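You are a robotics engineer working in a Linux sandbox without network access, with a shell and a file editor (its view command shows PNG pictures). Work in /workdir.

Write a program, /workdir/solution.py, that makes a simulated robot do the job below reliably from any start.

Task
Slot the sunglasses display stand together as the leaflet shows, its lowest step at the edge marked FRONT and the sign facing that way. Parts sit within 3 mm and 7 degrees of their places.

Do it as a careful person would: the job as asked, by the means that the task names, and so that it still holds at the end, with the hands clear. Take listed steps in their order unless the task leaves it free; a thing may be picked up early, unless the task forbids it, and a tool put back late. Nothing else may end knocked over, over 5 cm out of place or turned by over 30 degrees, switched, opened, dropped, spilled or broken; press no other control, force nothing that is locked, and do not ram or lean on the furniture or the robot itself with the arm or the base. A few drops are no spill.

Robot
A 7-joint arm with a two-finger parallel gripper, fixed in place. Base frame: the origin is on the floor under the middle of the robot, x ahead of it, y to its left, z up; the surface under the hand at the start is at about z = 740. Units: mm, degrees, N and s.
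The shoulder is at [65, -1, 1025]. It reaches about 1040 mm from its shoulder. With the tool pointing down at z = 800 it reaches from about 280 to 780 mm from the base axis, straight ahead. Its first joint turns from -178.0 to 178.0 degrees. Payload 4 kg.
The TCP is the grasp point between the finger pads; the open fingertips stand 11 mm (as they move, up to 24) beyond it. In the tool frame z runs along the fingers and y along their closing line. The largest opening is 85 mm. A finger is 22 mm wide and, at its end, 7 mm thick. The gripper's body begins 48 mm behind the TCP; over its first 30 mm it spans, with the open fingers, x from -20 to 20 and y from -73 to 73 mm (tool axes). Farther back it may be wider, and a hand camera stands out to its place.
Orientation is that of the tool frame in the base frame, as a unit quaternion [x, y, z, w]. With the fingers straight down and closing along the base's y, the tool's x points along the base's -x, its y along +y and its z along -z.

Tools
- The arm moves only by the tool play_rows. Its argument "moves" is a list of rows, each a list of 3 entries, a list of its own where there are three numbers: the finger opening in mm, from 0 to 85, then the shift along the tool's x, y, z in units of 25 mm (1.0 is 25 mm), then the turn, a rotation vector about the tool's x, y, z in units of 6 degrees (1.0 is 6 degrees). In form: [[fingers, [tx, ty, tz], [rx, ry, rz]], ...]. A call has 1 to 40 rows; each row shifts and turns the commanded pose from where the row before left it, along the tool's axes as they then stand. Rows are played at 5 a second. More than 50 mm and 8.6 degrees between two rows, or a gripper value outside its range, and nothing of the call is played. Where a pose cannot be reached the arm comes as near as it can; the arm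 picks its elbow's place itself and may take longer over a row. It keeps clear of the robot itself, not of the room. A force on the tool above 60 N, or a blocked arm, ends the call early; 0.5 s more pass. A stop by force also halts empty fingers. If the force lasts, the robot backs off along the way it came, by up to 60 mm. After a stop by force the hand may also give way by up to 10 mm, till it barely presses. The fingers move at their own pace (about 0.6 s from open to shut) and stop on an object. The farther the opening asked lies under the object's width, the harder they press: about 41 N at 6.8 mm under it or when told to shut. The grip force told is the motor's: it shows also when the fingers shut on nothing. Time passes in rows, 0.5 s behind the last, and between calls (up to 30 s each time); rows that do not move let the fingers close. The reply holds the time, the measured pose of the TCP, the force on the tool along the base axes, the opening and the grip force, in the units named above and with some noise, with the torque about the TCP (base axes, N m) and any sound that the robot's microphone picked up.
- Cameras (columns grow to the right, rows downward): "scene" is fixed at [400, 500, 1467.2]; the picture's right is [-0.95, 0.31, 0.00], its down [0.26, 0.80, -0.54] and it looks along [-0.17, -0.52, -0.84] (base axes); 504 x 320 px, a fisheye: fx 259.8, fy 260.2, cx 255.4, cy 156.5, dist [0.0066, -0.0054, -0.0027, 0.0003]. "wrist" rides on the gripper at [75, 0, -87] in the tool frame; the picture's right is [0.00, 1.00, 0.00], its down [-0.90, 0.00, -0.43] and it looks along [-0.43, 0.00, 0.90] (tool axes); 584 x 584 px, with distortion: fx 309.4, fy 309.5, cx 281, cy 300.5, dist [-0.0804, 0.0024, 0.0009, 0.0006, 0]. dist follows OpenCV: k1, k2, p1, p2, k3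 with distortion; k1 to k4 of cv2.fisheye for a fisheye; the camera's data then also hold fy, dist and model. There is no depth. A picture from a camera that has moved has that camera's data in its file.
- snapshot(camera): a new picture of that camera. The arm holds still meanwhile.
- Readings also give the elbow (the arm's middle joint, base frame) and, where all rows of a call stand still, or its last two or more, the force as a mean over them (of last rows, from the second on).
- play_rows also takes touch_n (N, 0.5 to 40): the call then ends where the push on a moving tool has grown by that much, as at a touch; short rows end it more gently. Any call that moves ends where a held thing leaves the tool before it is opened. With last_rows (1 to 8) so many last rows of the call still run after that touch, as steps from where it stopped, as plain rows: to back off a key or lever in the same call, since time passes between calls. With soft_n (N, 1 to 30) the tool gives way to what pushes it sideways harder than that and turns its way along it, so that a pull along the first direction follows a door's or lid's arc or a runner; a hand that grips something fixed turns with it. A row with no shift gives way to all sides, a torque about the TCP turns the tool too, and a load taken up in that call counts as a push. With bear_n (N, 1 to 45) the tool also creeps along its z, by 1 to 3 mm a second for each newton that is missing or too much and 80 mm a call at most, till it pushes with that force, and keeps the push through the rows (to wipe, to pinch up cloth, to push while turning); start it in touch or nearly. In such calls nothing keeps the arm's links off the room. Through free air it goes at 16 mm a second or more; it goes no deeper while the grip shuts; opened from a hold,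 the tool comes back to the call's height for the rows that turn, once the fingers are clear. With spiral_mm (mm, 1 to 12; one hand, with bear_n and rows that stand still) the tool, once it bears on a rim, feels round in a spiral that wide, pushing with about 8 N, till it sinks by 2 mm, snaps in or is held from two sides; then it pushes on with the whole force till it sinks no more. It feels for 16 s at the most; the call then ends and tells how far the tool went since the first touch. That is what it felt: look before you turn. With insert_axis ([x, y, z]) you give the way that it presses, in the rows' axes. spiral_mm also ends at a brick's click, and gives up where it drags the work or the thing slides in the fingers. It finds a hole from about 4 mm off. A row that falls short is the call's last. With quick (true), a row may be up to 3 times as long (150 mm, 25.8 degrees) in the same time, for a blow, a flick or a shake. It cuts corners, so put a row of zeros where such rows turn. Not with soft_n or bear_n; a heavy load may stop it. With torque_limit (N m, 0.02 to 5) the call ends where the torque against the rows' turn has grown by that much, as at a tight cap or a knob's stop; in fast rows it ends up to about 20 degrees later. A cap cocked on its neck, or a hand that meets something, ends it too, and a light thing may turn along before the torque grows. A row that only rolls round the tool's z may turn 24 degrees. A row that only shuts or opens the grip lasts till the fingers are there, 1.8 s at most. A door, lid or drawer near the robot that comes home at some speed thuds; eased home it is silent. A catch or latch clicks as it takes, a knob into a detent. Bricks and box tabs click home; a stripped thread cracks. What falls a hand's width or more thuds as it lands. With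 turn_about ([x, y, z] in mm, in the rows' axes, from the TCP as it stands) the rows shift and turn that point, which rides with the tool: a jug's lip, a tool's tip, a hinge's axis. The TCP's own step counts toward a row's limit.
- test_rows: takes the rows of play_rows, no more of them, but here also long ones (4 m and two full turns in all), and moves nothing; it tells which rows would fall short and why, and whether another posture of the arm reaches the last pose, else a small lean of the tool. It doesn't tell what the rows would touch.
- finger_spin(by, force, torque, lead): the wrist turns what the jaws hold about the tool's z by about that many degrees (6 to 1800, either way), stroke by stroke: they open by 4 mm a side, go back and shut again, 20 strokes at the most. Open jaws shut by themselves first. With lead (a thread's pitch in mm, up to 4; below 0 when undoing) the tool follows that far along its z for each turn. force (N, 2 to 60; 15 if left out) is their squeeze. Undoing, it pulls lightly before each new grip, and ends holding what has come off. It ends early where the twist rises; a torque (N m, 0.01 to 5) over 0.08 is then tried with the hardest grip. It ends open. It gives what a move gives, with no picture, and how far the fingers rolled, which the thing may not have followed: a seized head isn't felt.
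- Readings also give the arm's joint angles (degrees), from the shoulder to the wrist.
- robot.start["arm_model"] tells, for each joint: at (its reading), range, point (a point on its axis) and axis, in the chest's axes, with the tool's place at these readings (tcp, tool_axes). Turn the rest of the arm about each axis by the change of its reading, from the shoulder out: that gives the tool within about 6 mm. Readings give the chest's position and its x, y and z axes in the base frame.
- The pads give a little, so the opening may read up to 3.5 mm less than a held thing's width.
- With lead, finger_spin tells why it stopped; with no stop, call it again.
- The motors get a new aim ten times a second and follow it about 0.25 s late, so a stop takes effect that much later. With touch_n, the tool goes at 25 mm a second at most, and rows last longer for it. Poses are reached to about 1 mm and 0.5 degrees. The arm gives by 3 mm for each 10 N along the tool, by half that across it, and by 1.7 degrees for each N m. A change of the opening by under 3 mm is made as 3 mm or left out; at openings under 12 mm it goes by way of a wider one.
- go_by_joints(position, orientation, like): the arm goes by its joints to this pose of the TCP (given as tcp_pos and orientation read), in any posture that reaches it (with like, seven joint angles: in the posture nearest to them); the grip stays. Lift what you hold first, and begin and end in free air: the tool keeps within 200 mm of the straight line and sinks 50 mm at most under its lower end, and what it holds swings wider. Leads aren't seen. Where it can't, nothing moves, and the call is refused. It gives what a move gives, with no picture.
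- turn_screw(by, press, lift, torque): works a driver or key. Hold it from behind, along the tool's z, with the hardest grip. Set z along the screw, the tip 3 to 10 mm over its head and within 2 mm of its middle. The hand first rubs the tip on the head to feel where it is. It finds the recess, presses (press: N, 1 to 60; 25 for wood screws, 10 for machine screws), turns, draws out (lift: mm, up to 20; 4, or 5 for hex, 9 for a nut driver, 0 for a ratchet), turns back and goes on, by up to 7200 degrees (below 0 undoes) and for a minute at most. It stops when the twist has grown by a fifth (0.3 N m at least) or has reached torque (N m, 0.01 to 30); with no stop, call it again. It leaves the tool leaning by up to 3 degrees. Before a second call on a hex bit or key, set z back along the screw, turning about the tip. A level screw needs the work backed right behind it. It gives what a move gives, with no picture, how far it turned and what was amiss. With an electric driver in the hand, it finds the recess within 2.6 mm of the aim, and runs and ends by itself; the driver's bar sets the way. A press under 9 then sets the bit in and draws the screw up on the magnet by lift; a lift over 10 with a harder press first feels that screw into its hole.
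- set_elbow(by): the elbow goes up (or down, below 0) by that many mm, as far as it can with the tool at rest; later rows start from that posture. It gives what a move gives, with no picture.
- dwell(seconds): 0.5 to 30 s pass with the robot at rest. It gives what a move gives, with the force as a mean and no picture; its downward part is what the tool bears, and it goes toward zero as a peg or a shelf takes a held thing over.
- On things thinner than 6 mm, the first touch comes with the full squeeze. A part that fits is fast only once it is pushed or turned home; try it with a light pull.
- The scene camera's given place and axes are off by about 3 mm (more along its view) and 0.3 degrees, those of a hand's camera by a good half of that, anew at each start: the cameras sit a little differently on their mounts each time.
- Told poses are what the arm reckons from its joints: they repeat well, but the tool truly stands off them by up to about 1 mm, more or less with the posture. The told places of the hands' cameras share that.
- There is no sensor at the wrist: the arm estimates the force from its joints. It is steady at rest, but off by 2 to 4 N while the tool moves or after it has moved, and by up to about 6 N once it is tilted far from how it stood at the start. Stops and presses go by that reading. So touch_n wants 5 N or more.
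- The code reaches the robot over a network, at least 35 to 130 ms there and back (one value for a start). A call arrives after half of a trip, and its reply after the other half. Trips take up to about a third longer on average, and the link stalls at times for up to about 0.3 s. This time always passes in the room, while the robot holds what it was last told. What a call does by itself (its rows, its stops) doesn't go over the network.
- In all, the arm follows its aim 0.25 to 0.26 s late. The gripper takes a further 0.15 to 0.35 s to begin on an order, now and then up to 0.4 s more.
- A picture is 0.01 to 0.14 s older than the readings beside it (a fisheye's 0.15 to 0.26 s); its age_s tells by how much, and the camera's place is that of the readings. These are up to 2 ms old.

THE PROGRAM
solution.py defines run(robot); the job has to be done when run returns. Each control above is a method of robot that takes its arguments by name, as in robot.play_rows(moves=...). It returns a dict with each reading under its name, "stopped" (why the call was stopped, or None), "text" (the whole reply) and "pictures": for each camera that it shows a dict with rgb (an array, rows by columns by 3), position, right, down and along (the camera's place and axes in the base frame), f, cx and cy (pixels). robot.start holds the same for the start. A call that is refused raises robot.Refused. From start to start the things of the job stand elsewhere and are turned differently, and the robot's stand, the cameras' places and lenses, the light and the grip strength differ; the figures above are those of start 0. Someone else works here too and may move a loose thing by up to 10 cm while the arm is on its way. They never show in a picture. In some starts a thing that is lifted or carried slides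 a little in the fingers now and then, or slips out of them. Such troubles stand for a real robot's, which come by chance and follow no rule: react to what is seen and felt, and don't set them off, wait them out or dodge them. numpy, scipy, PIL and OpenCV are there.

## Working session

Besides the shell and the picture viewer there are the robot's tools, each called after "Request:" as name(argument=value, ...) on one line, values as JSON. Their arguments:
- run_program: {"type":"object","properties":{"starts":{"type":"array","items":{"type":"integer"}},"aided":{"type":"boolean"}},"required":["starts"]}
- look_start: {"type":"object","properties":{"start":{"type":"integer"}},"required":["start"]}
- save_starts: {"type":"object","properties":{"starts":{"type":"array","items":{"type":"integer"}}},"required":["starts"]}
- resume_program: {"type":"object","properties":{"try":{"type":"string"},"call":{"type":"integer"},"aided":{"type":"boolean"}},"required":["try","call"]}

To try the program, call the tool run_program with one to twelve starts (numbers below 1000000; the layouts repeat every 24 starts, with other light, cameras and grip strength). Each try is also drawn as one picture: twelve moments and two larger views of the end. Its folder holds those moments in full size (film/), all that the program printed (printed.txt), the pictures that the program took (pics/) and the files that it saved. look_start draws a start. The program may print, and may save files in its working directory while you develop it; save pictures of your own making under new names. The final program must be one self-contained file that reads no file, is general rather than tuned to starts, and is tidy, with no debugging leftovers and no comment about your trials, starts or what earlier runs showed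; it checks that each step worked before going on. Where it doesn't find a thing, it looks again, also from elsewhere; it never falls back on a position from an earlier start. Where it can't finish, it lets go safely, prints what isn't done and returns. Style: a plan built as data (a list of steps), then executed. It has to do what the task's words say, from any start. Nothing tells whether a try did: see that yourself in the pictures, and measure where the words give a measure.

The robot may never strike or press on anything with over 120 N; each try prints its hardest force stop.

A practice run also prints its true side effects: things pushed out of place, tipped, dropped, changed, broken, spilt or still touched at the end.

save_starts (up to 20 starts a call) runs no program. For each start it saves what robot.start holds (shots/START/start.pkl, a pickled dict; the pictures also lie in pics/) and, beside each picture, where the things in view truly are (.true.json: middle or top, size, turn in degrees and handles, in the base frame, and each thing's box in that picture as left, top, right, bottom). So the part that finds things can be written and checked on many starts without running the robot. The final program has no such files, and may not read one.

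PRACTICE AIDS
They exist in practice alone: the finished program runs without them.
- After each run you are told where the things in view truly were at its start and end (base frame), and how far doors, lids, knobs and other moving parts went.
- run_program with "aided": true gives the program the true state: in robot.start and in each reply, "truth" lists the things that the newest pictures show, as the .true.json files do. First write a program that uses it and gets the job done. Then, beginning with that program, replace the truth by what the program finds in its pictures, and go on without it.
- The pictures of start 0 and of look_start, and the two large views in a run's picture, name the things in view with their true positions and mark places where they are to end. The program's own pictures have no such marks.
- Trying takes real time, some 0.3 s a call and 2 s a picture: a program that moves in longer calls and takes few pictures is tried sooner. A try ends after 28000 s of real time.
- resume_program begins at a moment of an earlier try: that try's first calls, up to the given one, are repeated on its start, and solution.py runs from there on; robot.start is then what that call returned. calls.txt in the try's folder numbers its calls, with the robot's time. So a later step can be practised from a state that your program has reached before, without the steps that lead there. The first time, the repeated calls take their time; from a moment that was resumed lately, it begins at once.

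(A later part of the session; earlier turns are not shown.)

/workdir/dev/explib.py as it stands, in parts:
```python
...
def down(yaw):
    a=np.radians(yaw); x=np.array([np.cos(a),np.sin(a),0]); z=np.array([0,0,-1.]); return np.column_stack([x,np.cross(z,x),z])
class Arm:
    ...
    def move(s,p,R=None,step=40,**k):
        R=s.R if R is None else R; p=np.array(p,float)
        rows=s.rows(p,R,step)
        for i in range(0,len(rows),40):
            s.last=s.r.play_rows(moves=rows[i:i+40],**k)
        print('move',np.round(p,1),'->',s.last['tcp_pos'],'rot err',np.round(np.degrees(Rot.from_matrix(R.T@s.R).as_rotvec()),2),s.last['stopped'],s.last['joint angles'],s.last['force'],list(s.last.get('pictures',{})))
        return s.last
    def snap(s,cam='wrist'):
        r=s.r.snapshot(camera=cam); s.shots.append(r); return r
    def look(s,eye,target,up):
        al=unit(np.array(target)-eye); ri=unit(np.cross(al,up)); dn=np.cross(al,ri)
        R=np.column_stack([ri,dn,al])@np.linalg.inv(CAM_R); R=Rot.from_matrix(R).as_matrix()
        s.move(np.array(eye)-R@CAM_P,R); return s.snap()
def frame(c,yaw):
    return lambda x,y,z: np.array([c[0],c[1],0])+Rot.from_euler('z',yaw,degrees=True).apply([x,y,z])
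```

```bash
cd /workdir; ls -R runs/004_start22; head -40 runs/004_start22/printed.txt; cat runs/004_start22/calls.txt | head -10
```

```text
runs/004_start22:
calls.txt
film
film.png
pics
printed.txt
shots.pkl
solution.py

runs/004_start22/film:
00_0s.png
01_6s.png
02_6s.png
03_11s.png
04_17s.png
05_17s.png
06_22s.png
07_22s.png
08_30s.png
09_33s.png
10_33s.png
11_33s.png

runs/004_start22/pics:
000_scene.json
000_scene.png
000_wrist.json
000_wrist.png
003_wrist.json
003_wrist.png
005_wrist.json
005_wrist.png
008_wrist.json
008_wrist.png
010_wrist.json
010_wrist.png
012_wrist.json
012_wrist.png
014_wrist.json
014_wrist.png
017_wrist.json
017_wrist.png
020_wrist.json
020_wrist.png
023_wrist.json
023_wrist.png
026_wrist.json
026_wrist.png
029_wrist.json
029_wrist.png
031_wrist.json
031_wrist.png
035_wrist.json
035_wrist.png
037_wrist.json
037_wrist.png
039_wrist.json
039_wrist.png
040_scene.json
040_scene.png
move [ 516.5  129.6 1072.1] -> [516.9, 129.8, 1072.7] rot err [-0.11 -0.11 -0.11] None [-12.5, 30.0, -49.9, 71.9, 22.6, 87.8, 145.9] [0.5, -2.7, -3.4] []
clock: 1.0
tcp_pos: [516.9, 129.8, 1072.7]
orientation: [-0.001, 1.0, 0.0, 0.001]
force: [0.5, -2.7, -3.4]
ft_torque: [0.19, 0.09, -0.15]
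grip_width: 85.2
finger_force: 0.0
joint angles: [-12.5, 30.0, -49.9, 71.9, 22.6, 87.8, 145.9]
elbow: [260.0, -52.0, 1391.9]
joints allow a turn about the tool's z of: [350.0, -60.0]
chest position: [0.2, -0.1, 1024.7]
chest axes: [[1.0, 0.0, 0.0], [0.0, 1.0, 0.0], [0.0, 0.0, 1.0]]
dict_keys(['stopped', 'text', 'clock', 'tcp_pos', 'orientation', 'force', 'ft_torque', 'grip_width', 'finger_force', 'joint angles', 'elbow', "joints allow a turn about the tool's z of", 'chest position', 'chest axes', 'truth', 'pictures'])
move [619.9 126.  988.9] -> [618.8, 125.5, 987.9] rot err [-0.04  0.22 -0.11] None [-12.7, 25.3, -43.1, 107.2, 67.3, 33.1, 105.6] [0.1, -2.1, 0.0] []
taken
dict_keys(['stopped', 'text', 'taken', 'truth', 'pictures'])
move [751.7 256.  974.8] -> [752.9, 255.2, 975.4] rot err [ 0.47 -0.03 -0.08] None [10.2, 43.9, -33.6, 81.2, 80.1, 42.2, 96.2] [-1.2, -3.4, 1.5] []
move [721.6 256.  891.8] -> [720.9, 257.1, 891.4] rot err [-0.51 -0.27 -0.04] None [12.4, 47.3, -29.4, 91.3, 95.0, 37.9, 76.1] [-0.2, -3.8, 0.2] []
move [751.7 126.  974.8] -> [752.1, 126.3, 974.6] rot err [-0.17  0.12  0.2 ] None [-5.0, 37.8, -32.1, 92.3, 82.0, 28.4, 98.9] [0.9, -0.9, 0.3] []
move [721.6 126.  891.8] -> [721.0, 125.7, 892.3] rot err [ 0.36 -0.01 -0.03] None [-2.2, 42.2, -28.0, 101.7, 106.5, 27.9, 71.5] [0.1, -4.0, -2.0] []
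move [751.7  -4.  974.8] -> [752.5, -4.9, 974.8] rot err [-0.26  0.12 -0.01] None [-25.9, 38.2, -39.9, 95.5, 82.1, 21.0, 111.3] [0.0, -3.7, 0.2] []
move [721.6  -4.  891.8] -> [721.0, -4.1, 891.9] rot err [ 0.26 -0.16  0.02] None [-25.3, 43.8, -38.4, 105.3, 117.6, 23.8, 76.2] [1.2, -3.3, -0.3] []
move [ 529.   55. 1050.] -> [529.5, 56.3, 1050.1] rot err [-0.23  0.   -0.23] None [-27.7, 35.6, -63.8, 75.5, 31.3, 87.3, 147.5] [0.3, -1.7, 0.5] []
move [529.  55. 900.] -> [529.1, 54.4, 899.4] rot err [0.34 0.23 0.34] None [-26.6, 44.0, -57.8, 92.5, 40.1, 66.8, 138.8] [-0.7, -1.1, -2.2] []
move [579.  55. 830.] -> [579.0, 55.1, 829.8] rot err [ 0.  0. -0.] None [-21.8, 53.5, -52.2, 86.6, 45.6, 62.8, 139.3] [-1.3, -1.1, -3.0] []
move [ 529.   55. 1050.] -> [528.7, 54.6, 1050.7] rot err [-0.   -0.11 -0.  ] None [-28.0, 35.5, -64.1, 75.7, 31.6, 87.4, 147.3] [-1.3, -0.8, -1.6] []
move [ 492. -205.  950.] -> [492.6, -206.1, 949.8] rot err [-0.23 -0.11 -0.11] None [-61.9, 45.1, -67.8, 86.6, 42.1, 76.8, 170.5] [-0.6, -2.8, -0.8] []
move [ 492. -205.  850.] -> [491.3, -204.9, 849.4] rot err [ 0.    0.   -0.11] None [-59.6, 51.6, -61.1, 95.1, 49.5, 64.4, 164.5] [-1.6, -1.3, -1.4] []
move [ 428.  -208.4  855.7] -> [428.0, -207.4, 856.4] rot err [0.04 0.15 0.17] None [-88.8, 44.3, -68.4, 127.1, 72.2, 25.6, 153.7] [-1.0, -5.6, -0.1] []
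move [ 492. -205. 1050.] -> [492.3, -205.4, 1049.5] rot err [-0.   -0.11 -0.11] None [-61.8, 41.3, -74.3, 74.3, 39.4, 91.7, 173.9] [-0.2, -3.8, -1.9] []
move [ 518.  449. 1050.] -> [520.1, 449.4, 1046.4] rot err [ 0.34  0.23 -0.  ] None [38.0, 58.8, -51.4, 17.7, 45.2, 109.8, 127.4] [-0.1, -4.2, -1.3] []
move [399.4 421.6 961.7] -> [398.5, 422.4, 963.0] rot err [-0.23 -0.28  0.34] None [30.2, 33.7, -51.6, 99.3, 64.0, 60.0, 83.9] [0.7, -2.8, 0.0] []
move [398.4 421.4 859. ] -> [398.8, 420.7, 858.1] rot err [ 0.15  0.01 -0.19] None [34.2, 43.0, -44.8, 105.4, 76.3, 52.8, 70.5] [-0.3, -1.4, -0.2] []
1 1.0 s play_rows
2 2.6 s play_rows
3 2.7 s snapshot
4 4.3 s play_rows
5 4.3 s snapshot
6 5.5 s play_rows
7 5.6 s snapshot
8 6.9 s play_rows
9 7.0 s snapshot
10 8.2 s play_rows
```

```bash
cd /workdir; cat > dev/m.py <<'E'
import sys,cv2,numpy as np
# m.py out cols scale rot files...
out,cols,sc,rot=sys.argv[1],int(sys.argv[2]),float(sys.argv[3]),int(sys.argv[4])
ims=[]
for f in sys.argv[5:]:
    im=cv2.imread(f)
    if rot: im=im[::-1,::-1].copy()
    im=cv2.resize(im,None,fx=sc,fy=sc,interpolation=cv2.INTER_CUBIC if sc>1 else cv2.INTER_AREA)
    cv2.putText(im,f.split('/')[-1][:-4],(5,18),0,0.55,(0,0,255),2)
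    ims.append(im)
H=max(i.shape[0] for i in ims);W=max(i.shape[1] for i in ims)
ims=[np.pad(i,((0,H-i.shape[0]),(0,W-i.shape[1]),(0,0))) for i in ims]
while len(ims)%cols: ims.append(ims[0]*0)
cv2.imwrite(out,np.vstack([np.hstack(ims[k:k+cols]) for k in range(0,len(ims),cols)]))
E
cat > dev/leaf.py <<'E'
import pickle,cv2,numpy as np
S=pickle.load(open('runs/004_start22/shots.pkl','rb'))
def proj(c,P):
    q=(P-c['position'])@np.column_stack([c['right'],c['down'],c['along']])
    x=q[...,0]/q[...,2];y=q[...,1]/q[...,2];k1,k2,p1,p2,k3=c['dist'];r=x*x+y*y;g=1+k1*r+k2*r*r
    return np.stack([c['f']*(x*g+2*p1*x*y+p2*(r+2*x*x))+c['cx'],c['fy']*(y*g+p1*(r+2*y*y)+2*p2*x*y)+c['cy']],-1)
u,v=np.meshgrid(np.arange(-215,215,.25),np.arange(290,-5,-.25))
t=np.array([96.5,0,265]);t/=np.linalg.norm(t)
P=np.array([837-96.5,126,740])+u[...,None]*np.array([0,-1,0])+v[...,None]*t
for i in range(7):
    c=S[i]['pictures']['wrist'];m=proj(c,P).astype('f4')
    cv2.imwrite(f'dev/leaf{i}.png',cv2.remap(c['rgb'][...,::-1].copy(),m[...,0],m[...,1],cv2.INTER_CUBIC))
E
python3 dev/leaf.py; P=runs/004_start22/pics; python3 dev/m.py dev/a.png 3 1 1 $P/005_wrist.png $P/010_wrist.png $P/014_wrist.png $P/008_wrist.png $P/012_wrist.png $P/017_wrist.png
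```

```text
(no output)
```

View /workdir/dev/leaf0.png

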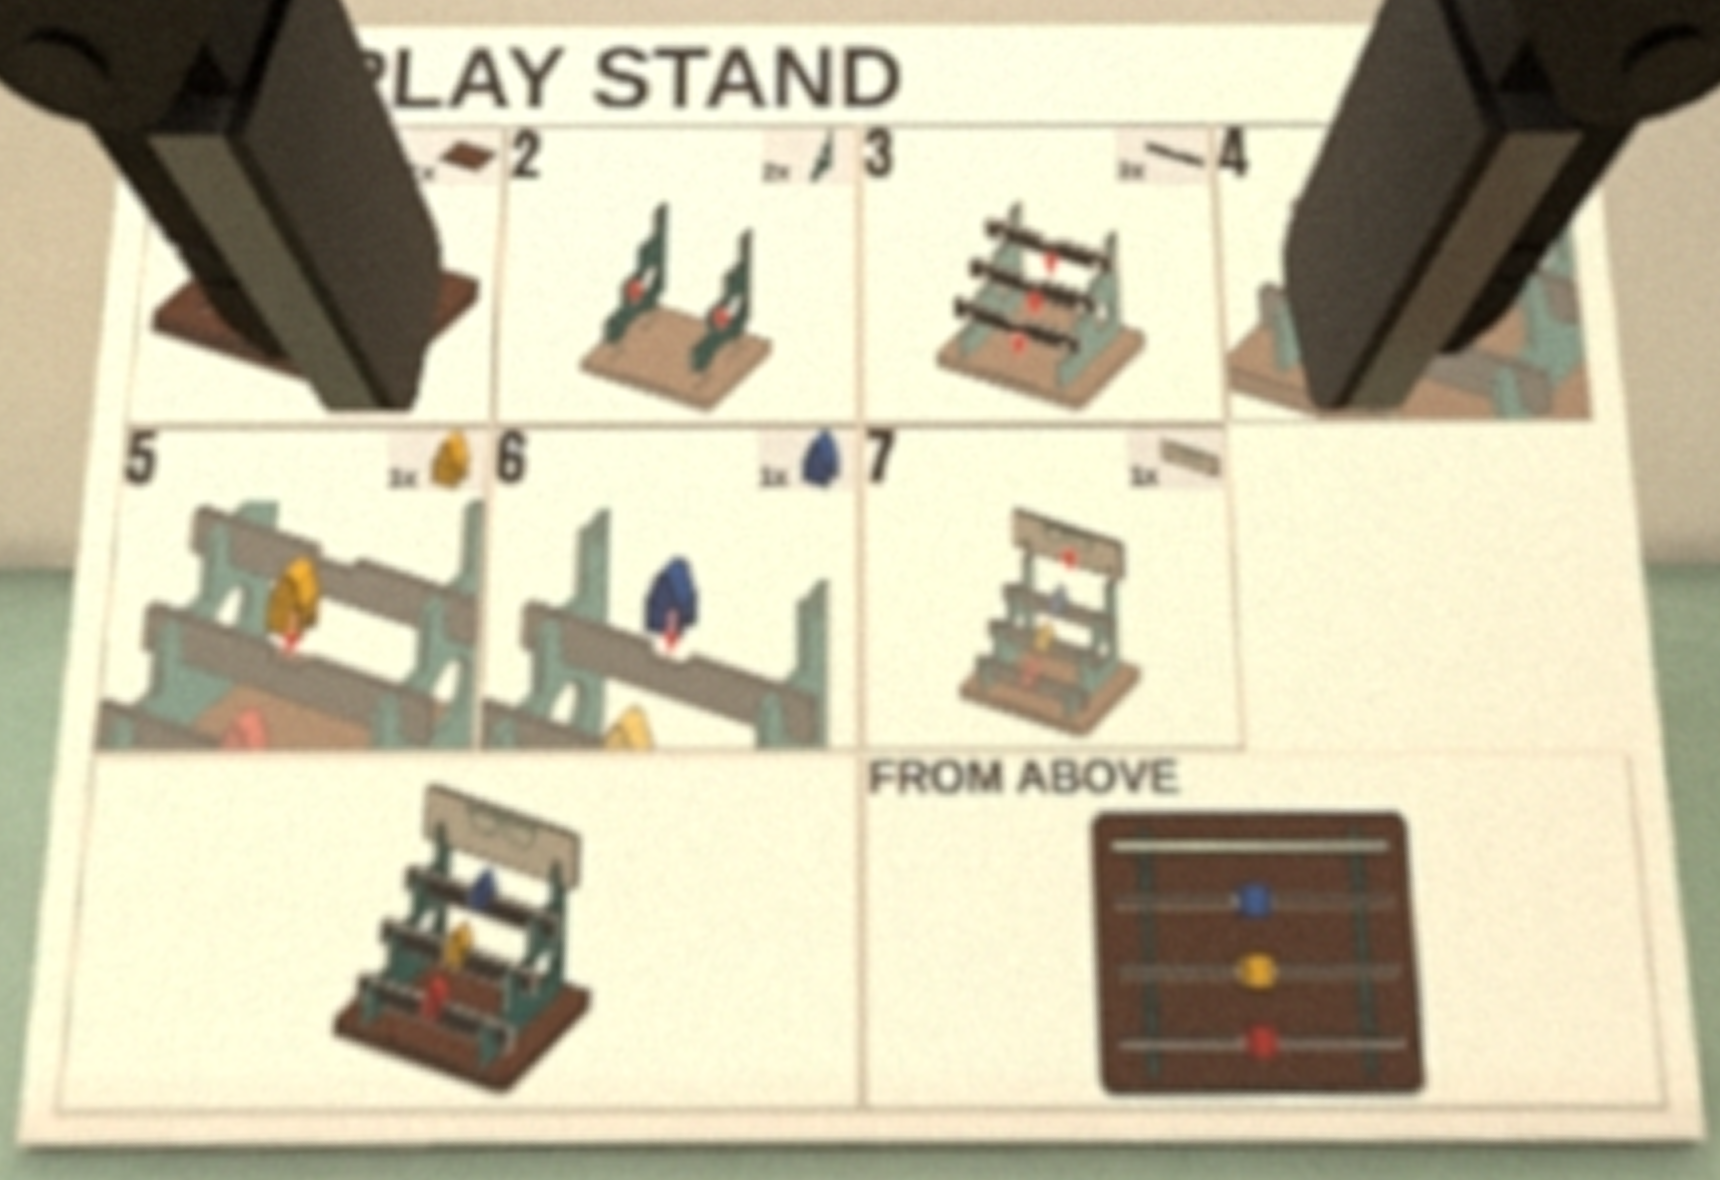

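View /workdir/dev/a.png

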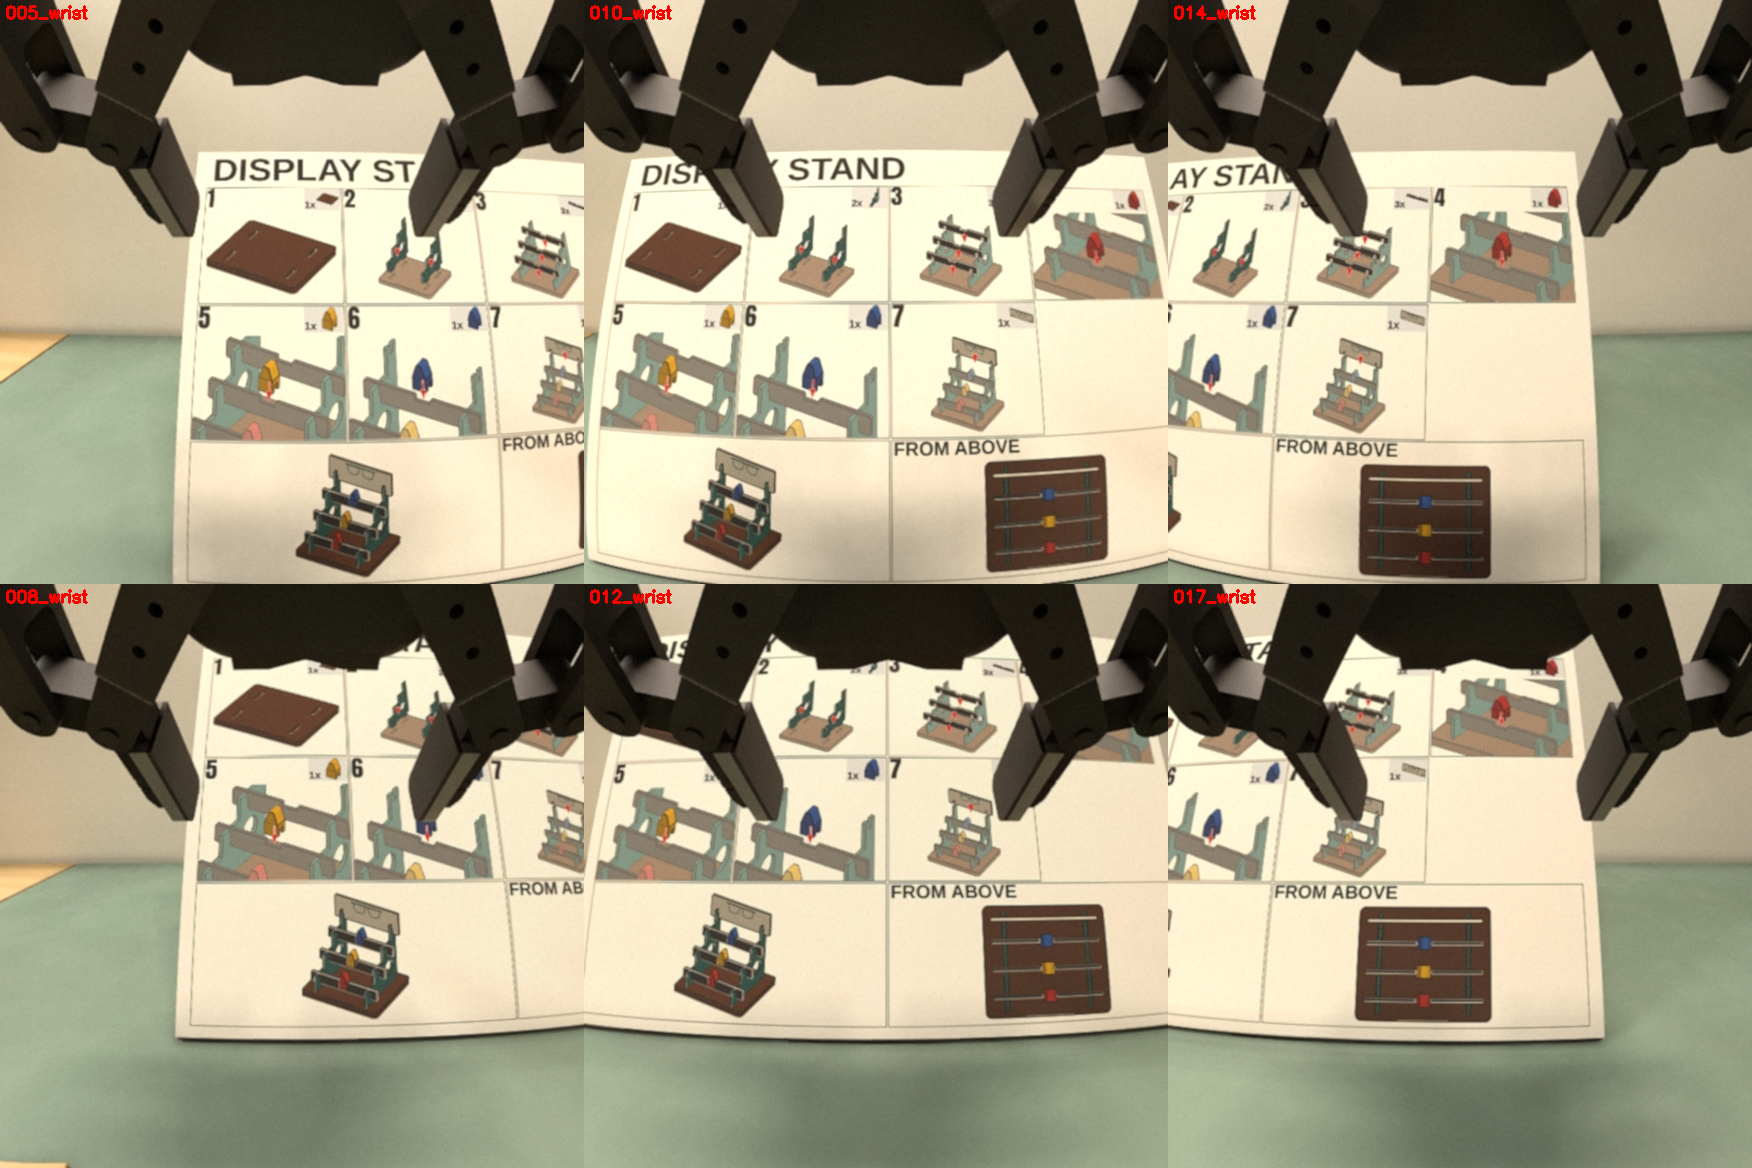

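```bash
cd /workdir; P=runs/004_start22/pics; python3 dev/m.py dev/a.png 2 1.5 1 $P/020_wrist.png $P/023_wrist.png $P/029_wrist.png $P/031_wrist.png;  python3 dev/m.py dev/b.png 2 1.5 1 $P/026_wrist.png $P/035_wrist.png $P/037_wrist.png $P/039_wrist.png
```

```text
(no output)
```

View /workdir/dev/a.png

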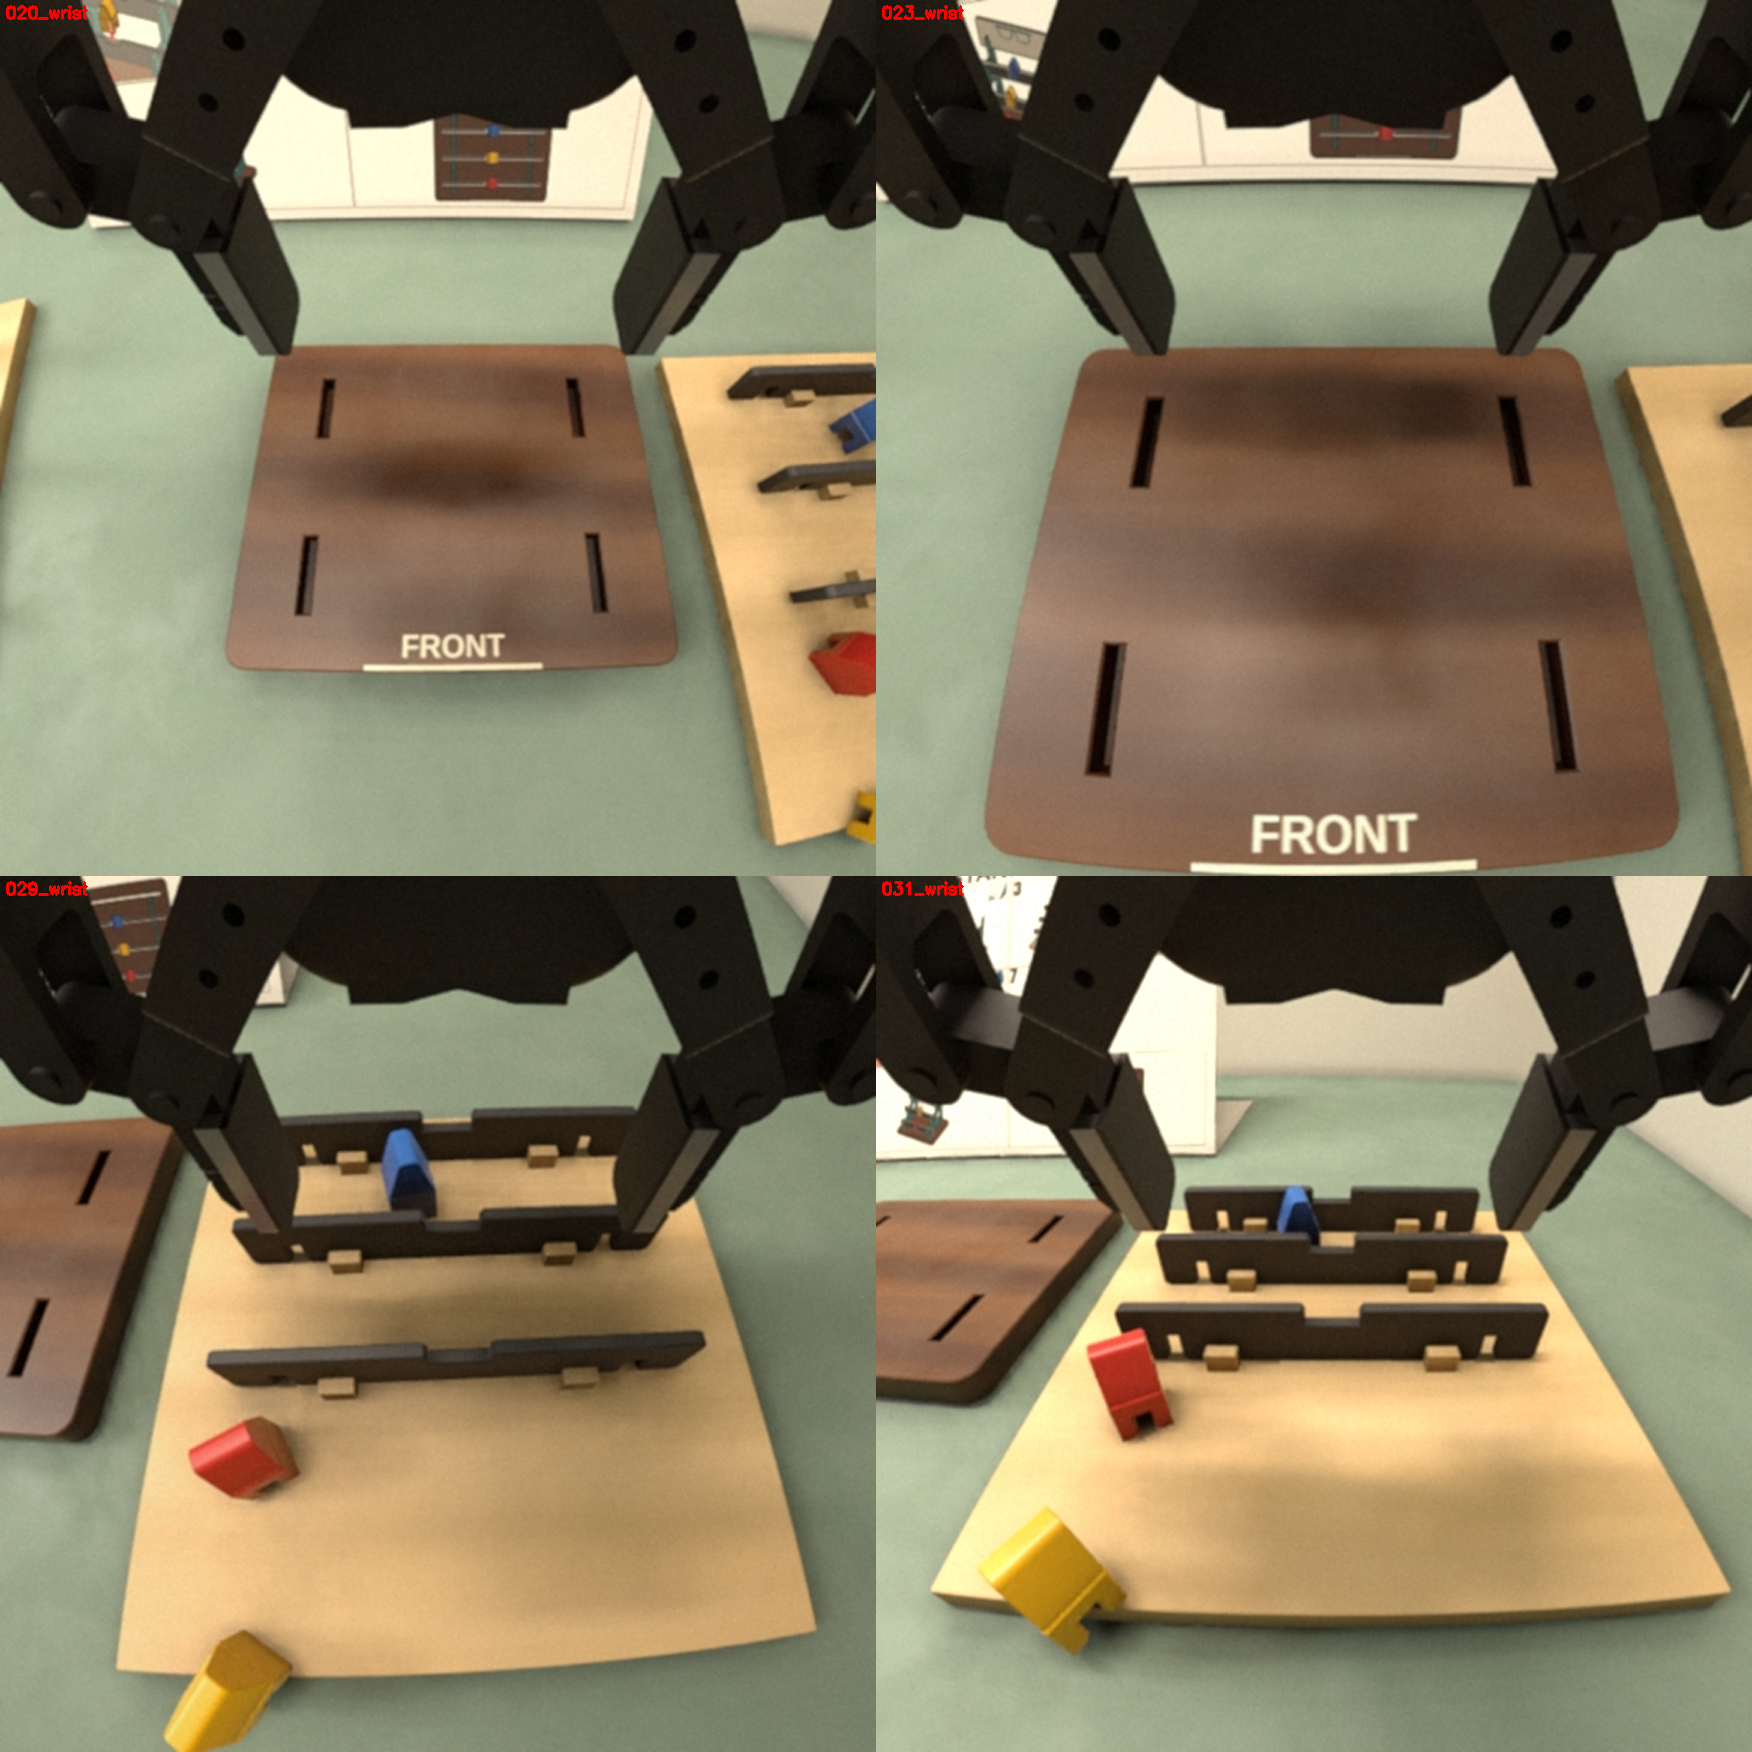

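View /workdir/dev/b.png

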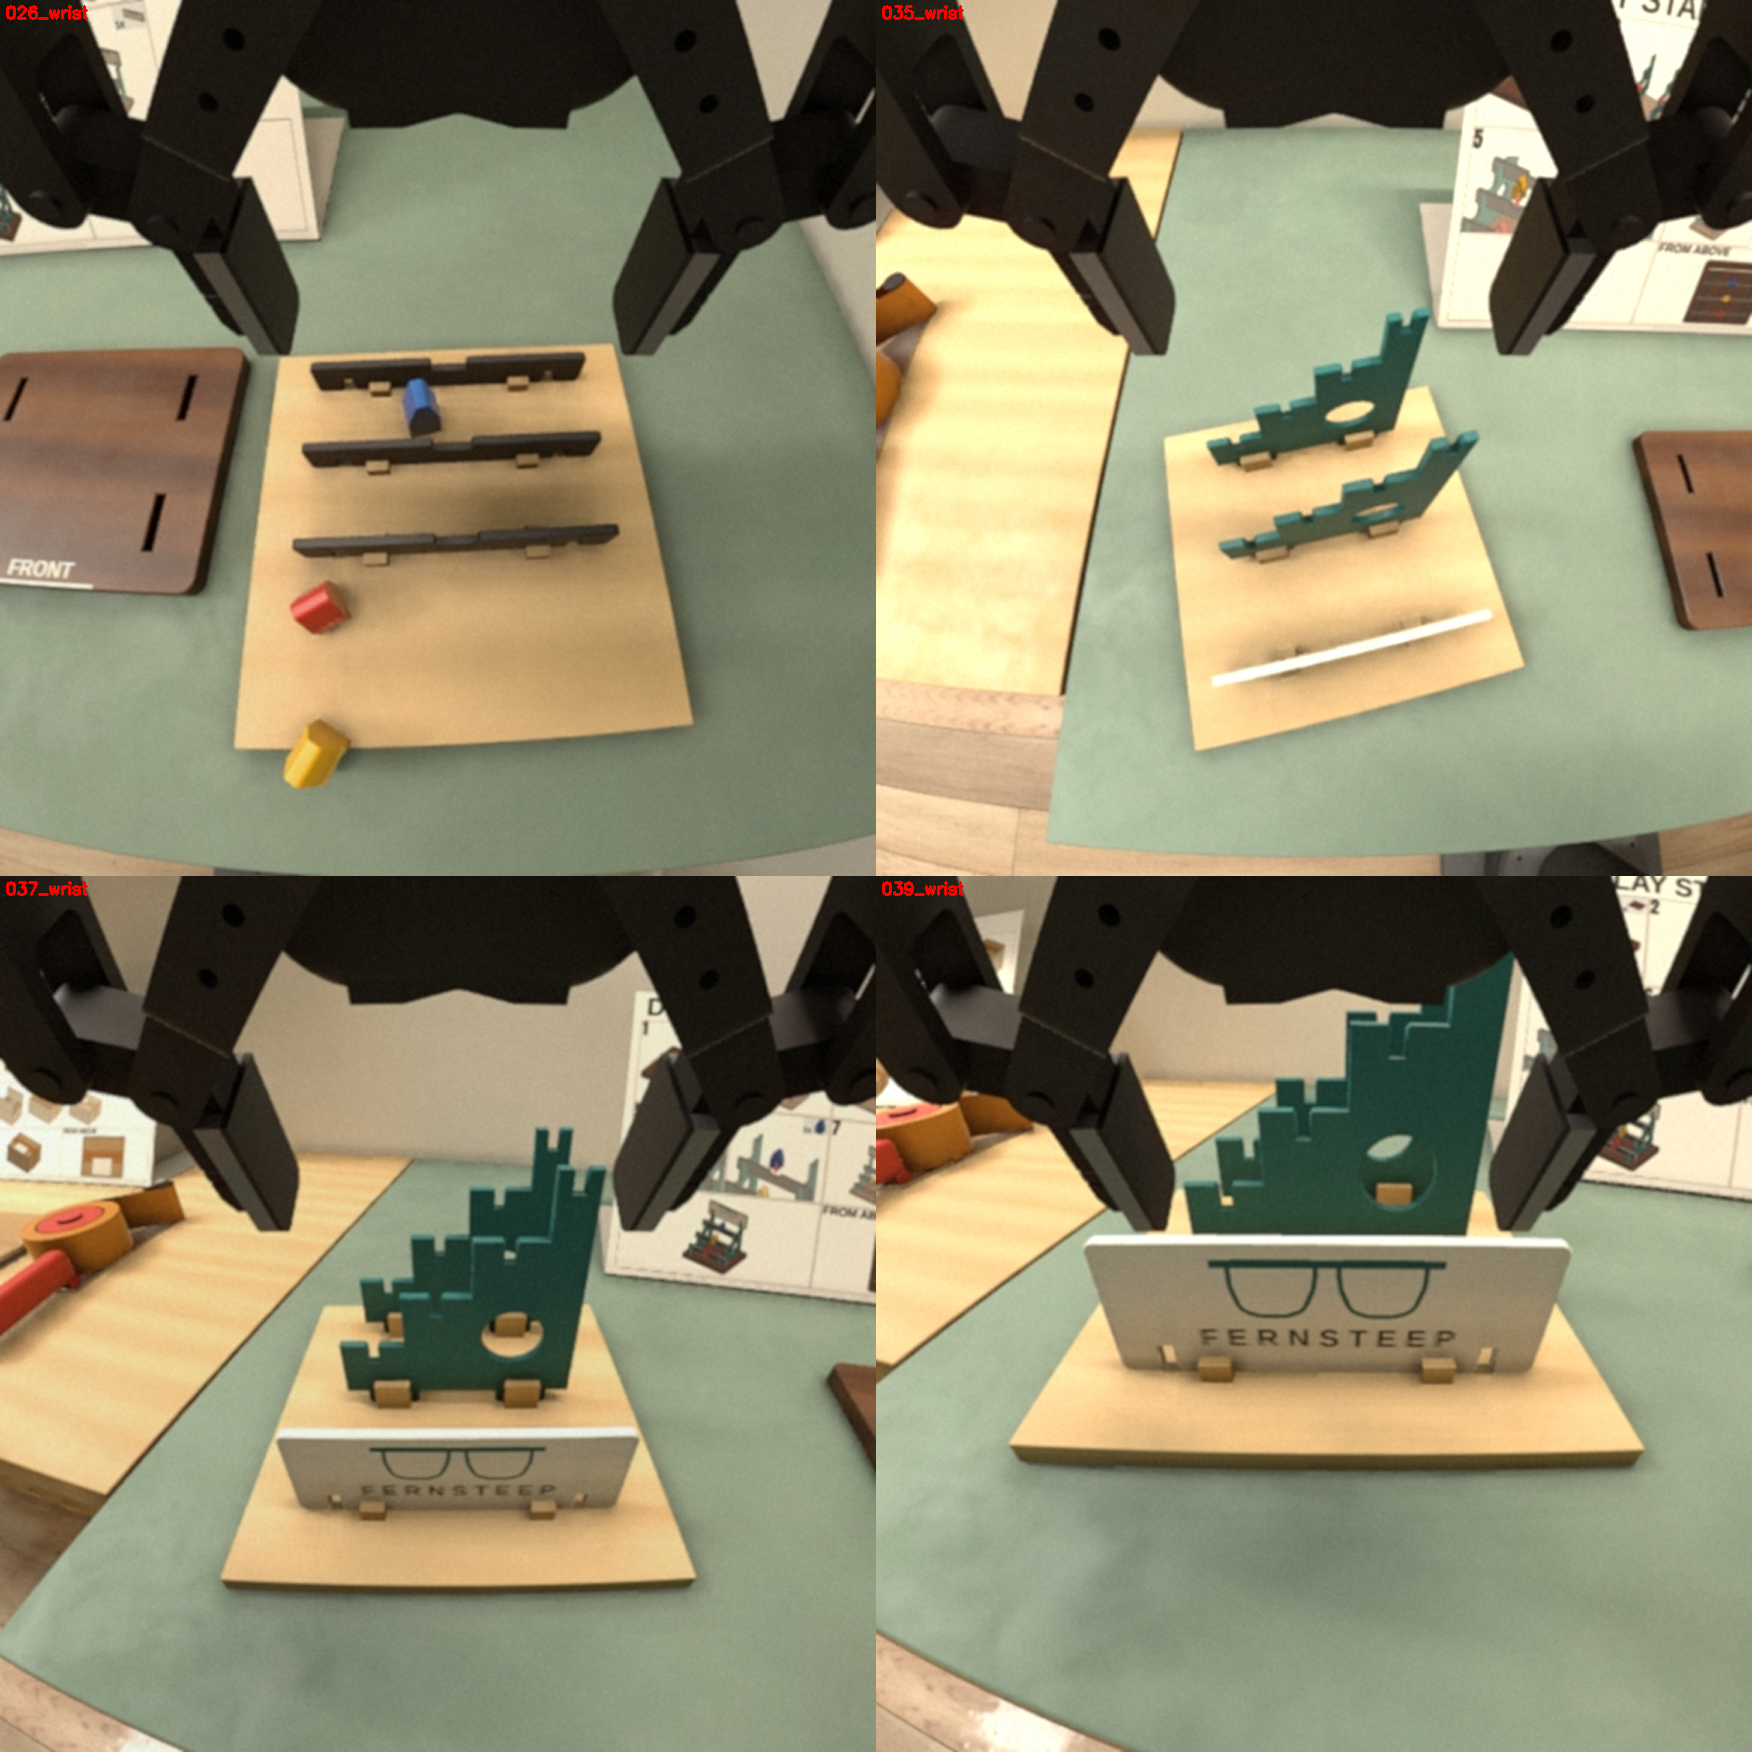

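View /workdir/runs/004_start22/film.png

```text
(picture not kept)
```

```bash
cd /workdir; python3 -c "
import pickle
for i in range(24):
    p=pickle.load(open(f'shots/{i}/start.pkl','rb'))['pictures']
    w=p['wrist'];s=p['scene']
    if i<6: print(i,w['f'],w['fy'],w['cx'],w['cy'],w['dist'],s['f'],s['cx'],s['cy'],s['dist'],s['along'])
S=pickle.load(open('runs/004_start22/shots.pkl','rb'))
print(S[9]['truth'], S[9]['taken'])
"
cat dev/explib.py > solution.py; cat >> solution.py <<'E'
def run(robot):
    a=Arm(robot)
    print(robot.start['truth'])
    up=np.array([0,0,-1.])
    B=frame((335,484),-45)
    P=frame((523,248),-30)
    Q=frame((167,662),-45)
    a.move(B(0,0,1000),down(225)); a.snap()
    for yaw in (225,165,135,285,315):
        a.move(B(0,0,860)+[-40*np.cos(np.radians(yaw)),-40*np.sin(np.radians(yaw)),0],down(yaw)); a.snap()
    a.move(B(0,0,860),down(225))
    for x,y in ((-66,-45),(66,-45),(66,45),(-66,45)):
        a.move(B(x,y+60,790),down(225)); a.snap()
    a.move(B(0,0,1000),down(225))
    a.move(P(0,0,900),down(240)); a.snap()
    a.look(P(0,-150,880),P(0,-20,767),up)
    a.look(P(50,-130,860),P(50,-20,767),up)
    a.look(P(-50,-130,860),P(-50,-20,767),up)
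    a.move(P(0,0,900),down(240))
    for tgt,yaw in (((435,221),181),((435,221),271),((435,221),226),((404,251),211),((404,251),301),((509,119),185),((509,119),275)):
        d=np.array([np.cos(np.radians(yaw)),np.sin(np.radians(yaw)),0]); t=np.array([*tgt,772.])
        a.move(np.r_[a.p[:2],880])
        a.look(t+d*110+[0,0,100],t-[0,0,15],up)
    a.move(np.r_[a.p[:2],1000])
    a.move(B(0,0,1020),down(225))
    a.move(Q(0,0,1020),down(225)); a.snap()
    a.look(Q(0,-200,960),Q(0,0,850),up)
    a.look(Q(0,-230,880),Q(0,-80,800),up)
    a.look(Q(0,-200,1000),Q(0,0,850),up)
    a.look(Q(0,-130,1020),Q(0,0,820),up)
    a.move(Q(0,-100,1020),down(225))
    a.move(Q(0,-40,960),down(315)); a.snap()
    a.move(Q(60,-40,960),down(315)); a.snap()
    a.move(Q(0,-40,960),down(315))
    a.move(Q(0,-40,960),down(225))
    a.move(Q(0,-40,960),down(135)); a.snap()
    a.snap('scene')
    pickle.dump(a.shots,open('shots.pkl','wb'))
E
```

```text
0 309.4 309.5 281.0 300.5 [-0.0804  0.0024  0.0009  0.0006  0.    ] 259.8 255.4 156.5 [ 0.0066 -0.0054 -0.0027  0.0003] [-0.1663 -0.5152 -0.8408]
1 309.4 309.5 281.0 300.5 [-0.0804  0.0024  0.0009  0.0006  0.    ] 259.8 255.4 156.5 [ 0.0066 -0.0054 -0.0027  0.0003] [ 0.2401  0.0276 -0.9704]
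2 309.4 309.5 281.0 300.5 [-0.0804  0.0024  0.0009  0.0006  0.    ] 259.8 255.4 156.5 [ 0.0066 -0.0054 -0.0027  0.0003] [-0.4748 -0.4478 -0.7577]
3 309.4 309.5 281.0 300.5 [-0.0804  0.0024  0.0009  0.0006  0.    ] 259.8 255.4 156.5 [ 0.0066 -0.0054 -0.0027  0.0003] [ 0.121   0.285  -0.9509]
4 309.4 309.5 281.0 300.5 [-0.0804  0.0024  0.0009  0.0006  0.    ] 259.8 255.4 156.5 [ 0.0066 -0.0054 -0.0027  0.0003] [-0.1055 -0.2346 -0.9664]
5 309.4 309.5 281.0 300.5 [-0.0804  0.0024  0.0009  0.0006  0.    ] 259.8 255.4 156.5 [ 0.0066 -0.0054 -0.0027  0.0003] [ 0.7744 -0.1387 -0.6172]
[{'name': 'stepped side', 'centre': [523.0, 451.0, 838.0], 'size': [6.0, 156.0, 172.0], 'yaw': -167.0, 'tilt': 0, 'foot_top_z': [752.0, 923.0]}, {'name': 'stepped side', 'centre': [601.0, 468.0, 838.0], 'size': [6.0, 156.0, 172.0], 'yaw': -167.0, 'tilt': 0, 'foot_top_z': [752.0, 923.0]}, {'name': 'cross rail', 'centre': [472.0, -206.0, 767.0], 'size': [184.0, 6.0, 30.0], 'yaw': -87.0, 'tilt': 0, 'foot_top_z': [752.0, 782.0]}, {'name': 'red nose rest', 'centre': [435.0, -132.0, 772.0], 'size': [22.0, 20.0, 40.0], 'yaw': 30.0, 'tilt': 0, 'foot_top_z': [752.0, 792.0]}, {'name': 'cross rail', 'centre': [530.0, -203.0, 767.0], 'size': [184.0, 6.0, 30.0], 'yaw': -87.0, 'tilt': 0, 'foot_top_z': [752.0, 782.0]}, {'name': 'yellow nose rest', 'centre': [364.0, -136.0, 772.0], 'size': [22.0, 20.0, 40.0], 'yaw': -120.0, 'tilt': 0, 'foot_top_z': [752.0, 792.0]}, {'name': 'cross rail', 'centre': [588.0, -201.0, 767.0], 'size': [184.0, 6.0, 30.0], 'yaw': -87.0, 'tilt': 0, 'foot_top_z': [752.0, 782.0]}, {'name': 'blue nose rest', 'centre': [557.0, -183.0, 772.0], 'size': [22.0, 20.0, 40.0], 'yaw': -75.0, 'tilt': 0, 'foot_top_z': [752.0, 792.0]}, {'name': 'header sign', 'centre': [440.0, 432.0, 785.0], 'size': [184.0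, 6.0, 66.0], 'yaw': -77.0, 'tilt': 0, 'foot_top_z': [752.0, 818.0]}, {'name': 'right display stand parts board', 'centre': [492.0, -205.0, 751.0], 'size': [250.0, 250.0, 22.0], 'yaw': -87.0, 'tilt': 0, 'foot_top_z': [740.0, 762.0]}, {'name': 'display base', 'centre': [529.0, 55.0, 749.0], 'size': [210.0, 176.0, 18.0], 'yaw': -90.0, 'tilt': 0, 'foot_top_z': [740.0, 758.0]}] 
```

Request:
run_program(starts=[2], aided=true)

```text
start 2: the program ran to its end; ended at 90 s after 74 calls; force stops 0; side effects: none; picture: runs/005_start2/film.png
truly, at the start (base frame, mm): stepped side middle [170.0, 666.0, 838.0], turned -135.0 degrees; stepped side middle [227.0, 723.0, 838.0], turned -135.0 degrees; cross rail middle [513.0, 231.0, 767.0], turned -30.0 degrees; red nose rest middle [435.0, 221.0, 772.0], turned -179.0 degrees; cross rail middle [542.0, 281.0, 767.0], turned -30.0 degrees; yellow nose rest middle [404.0, 251.0, 772.0], turned -149.0 degrees; cross rail middle [571.0, 331.0, 767.0], turned -30.0 degrees; blue nose rest middle [509.0, 119.0, 772.0], turned -85.0 degrees; header sign middle [111.0, 606.0, 785.0], turned -45.0 degrees; display base middle [335.0, 484.0, 749.0], turned -45.0 degrees; right display stand parts board middle [523.0, 248.0, 751.0], turned -30.0 degrees
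truly, at the end (base frame, mm): stepped side middle [170.0, 666.0, 838.0], turned -135.0 degrees; stepped side middle [227.0, 723.0, 838.0], turned -135.0 degrees; cross rail middle [513.0, 231.0, 767.0], turned -30.0 degrees; red nose rest middle [435.0, 221.0, 772.0], turned -179.0 degrees; cross rail middle [542.0, 281.0, 767.0], turned -30.0 degrees; yellow nose rest middle [404.0, 251.0, 772.0], turned -149.0 degrees; cross rail middle [571.0, 331.0, 767.0], turned -30.0 degrees; blue nose rest middle [509.0, 119.0, 772.0], turned -85.0 degrees; header sign middle [111.0, 606.0, 785.0], turned -45.0 degrees; left display stand parts board middle [167.0, 663.0, 757.0], turned -45.0 degrees; display base middle [335.0, 484.0, 749.0], turned -45.0 degrees; display stand leaflet middle [549.0, 724.0, 873.0], turned -39.0 degrees
9, 88.9, -111.6, 121.1, 89.2, 94.1, 138.1] [-0.2, -1.0, -1.9] []
move [428.6 210.2 880. ] -> [428.4, 210.4, 880.9] rot err [0. 0. 0.] None [-20.6, 85.1, -115.0, 118.8, 84.6, 95.4, 138.6] [-0.4, -2.3, -1.6] []
move [510.  107.6 812.9] -> [437.5, 198.9, 872.7] rot err [ 9.26  0.33 31.01] stopped in row 2: the arm was blocked; the commanded pose is now the measured one [-22.0, 88.4, -116.3, 117.7, 85.4, 97.4, 146.2] [-1.5, 1.3, -0.6] []
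move [ 437.5  198.9 1000. ] -> [437.2, 198.8, 879.3] rot err [ 0.17 -0.05  0.07] stopped in row 2: the arm was blocked (upper arm on something outside); the commanded pose is now the measured one [-22.0, 87.4, -116.7, 117.3, 84.5, 97.4, 146.0] [-2.1, -0.2, -0.3] []
move [ 335.  484. 1020.] -> [335.4, 483.9, 1020.0] rot err [ 0.14  0.56 -0.18] None [32.9, 59.0, -88.4, 58.9, 61.7, 104.6, 130.2] [-1.0, -2.6, 0.9] []
move [ 167.  662. 1020.] -> [166.5, 661.8, 1021.4] rot err [-0.19 -0.45 -0.03] None [81.0, 66.2, -72.6, 1.1, 72.2, 113.1, 142.8] [-0.8, -0.7, -2.2] []
move [104.6 599.6 933.2] -> [104.2, 600.3, 933.0] rot err [-0.    0.2   0.06] None [63.4, 53.9, -69.4, 92.7, 88.5, 80.1, 72.8] [-1.6, 0.5, -0.5] []
move [ 83.6 578.6 854.7] -> [83.3, 578.4, 855.1] rot err [0.1  0.19 0.2 ] None [67.3, 59.2, -64.3, 100.8, 95.6, 78.2, 59.0] [-2.8, 0.8, -0.5] []
move [101.1 596.1 957.8] -> [101.7, 595.9, 958.7] rot err [-0.26 -0.21 -0.14] None [60.6, 53.2, -74.1, 85.6, 79.6, 82.0, 83.4] [-2.4, 1.6, -1.8] []
move [135.8 630.8 943.7] -> [135.6, 630.8, 943.8] rot err [ 0.13  0.07 -0.12] None [61.7, 62.9, -76.0, 56.3, 67.2, 91.9, 109.7] [-3.0, -0.8, 0.6] []
move [  96.3  591.3 1020. ] -> [96.3, 591.2, 1018.9] rot err [ 0.19 -0.17 -0.03] None [64.3, 58.5, -80.4, 49.2, 60.1, 103.6, 110.6] [-1.8, 0.7, 0.6] []
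move [138.7 633.7 960. ] -> [126.0, 620.5, 976.5] rot err [-0.04 -0.11 26.04] None [66.5, 75.5, -114.3, 45.2, 96.5, 117.3, 175.7] [-0.7, -0.6, 1.6] []
move [181.1 591.3 960. ] -> [126.6, 618.4, 975.5] rot err [ 0.43 -0.18 25.46] None [65.9, 75.7, -114.3, 46.9, 96.3, 117.2, 175.3] [-2.2, 0.4, 1.7] []
move [138.7 633.7 960. ] -> [127.7, 617.4, 974.4] rot err [ 0.43 -0.18 25.46] None [65.6, 75.8, -114.3, 47.3, 96.2, 117.2, 175.1] [-1.6, -1.9, 0.9] []
move [138.7 633.7 960. ] -> [138.3, 633.9, 960.6] rot err [-0.04  0.11  0.33] None [64.9, 68.1, -86.8, 41.6, 72.7, 104.1, 116.6] [-3.6, -0.1, 1.4] []
move [138.7 633.7 960. ] -> [138.6, 634.4, 959.8] rot err [ 0.15  0.06 -0.33] None [65.0, 66.2, -80.5, 41.7, 66.9, 101.5, 28.3] [-3.3, -0.2, -0.2] []
```

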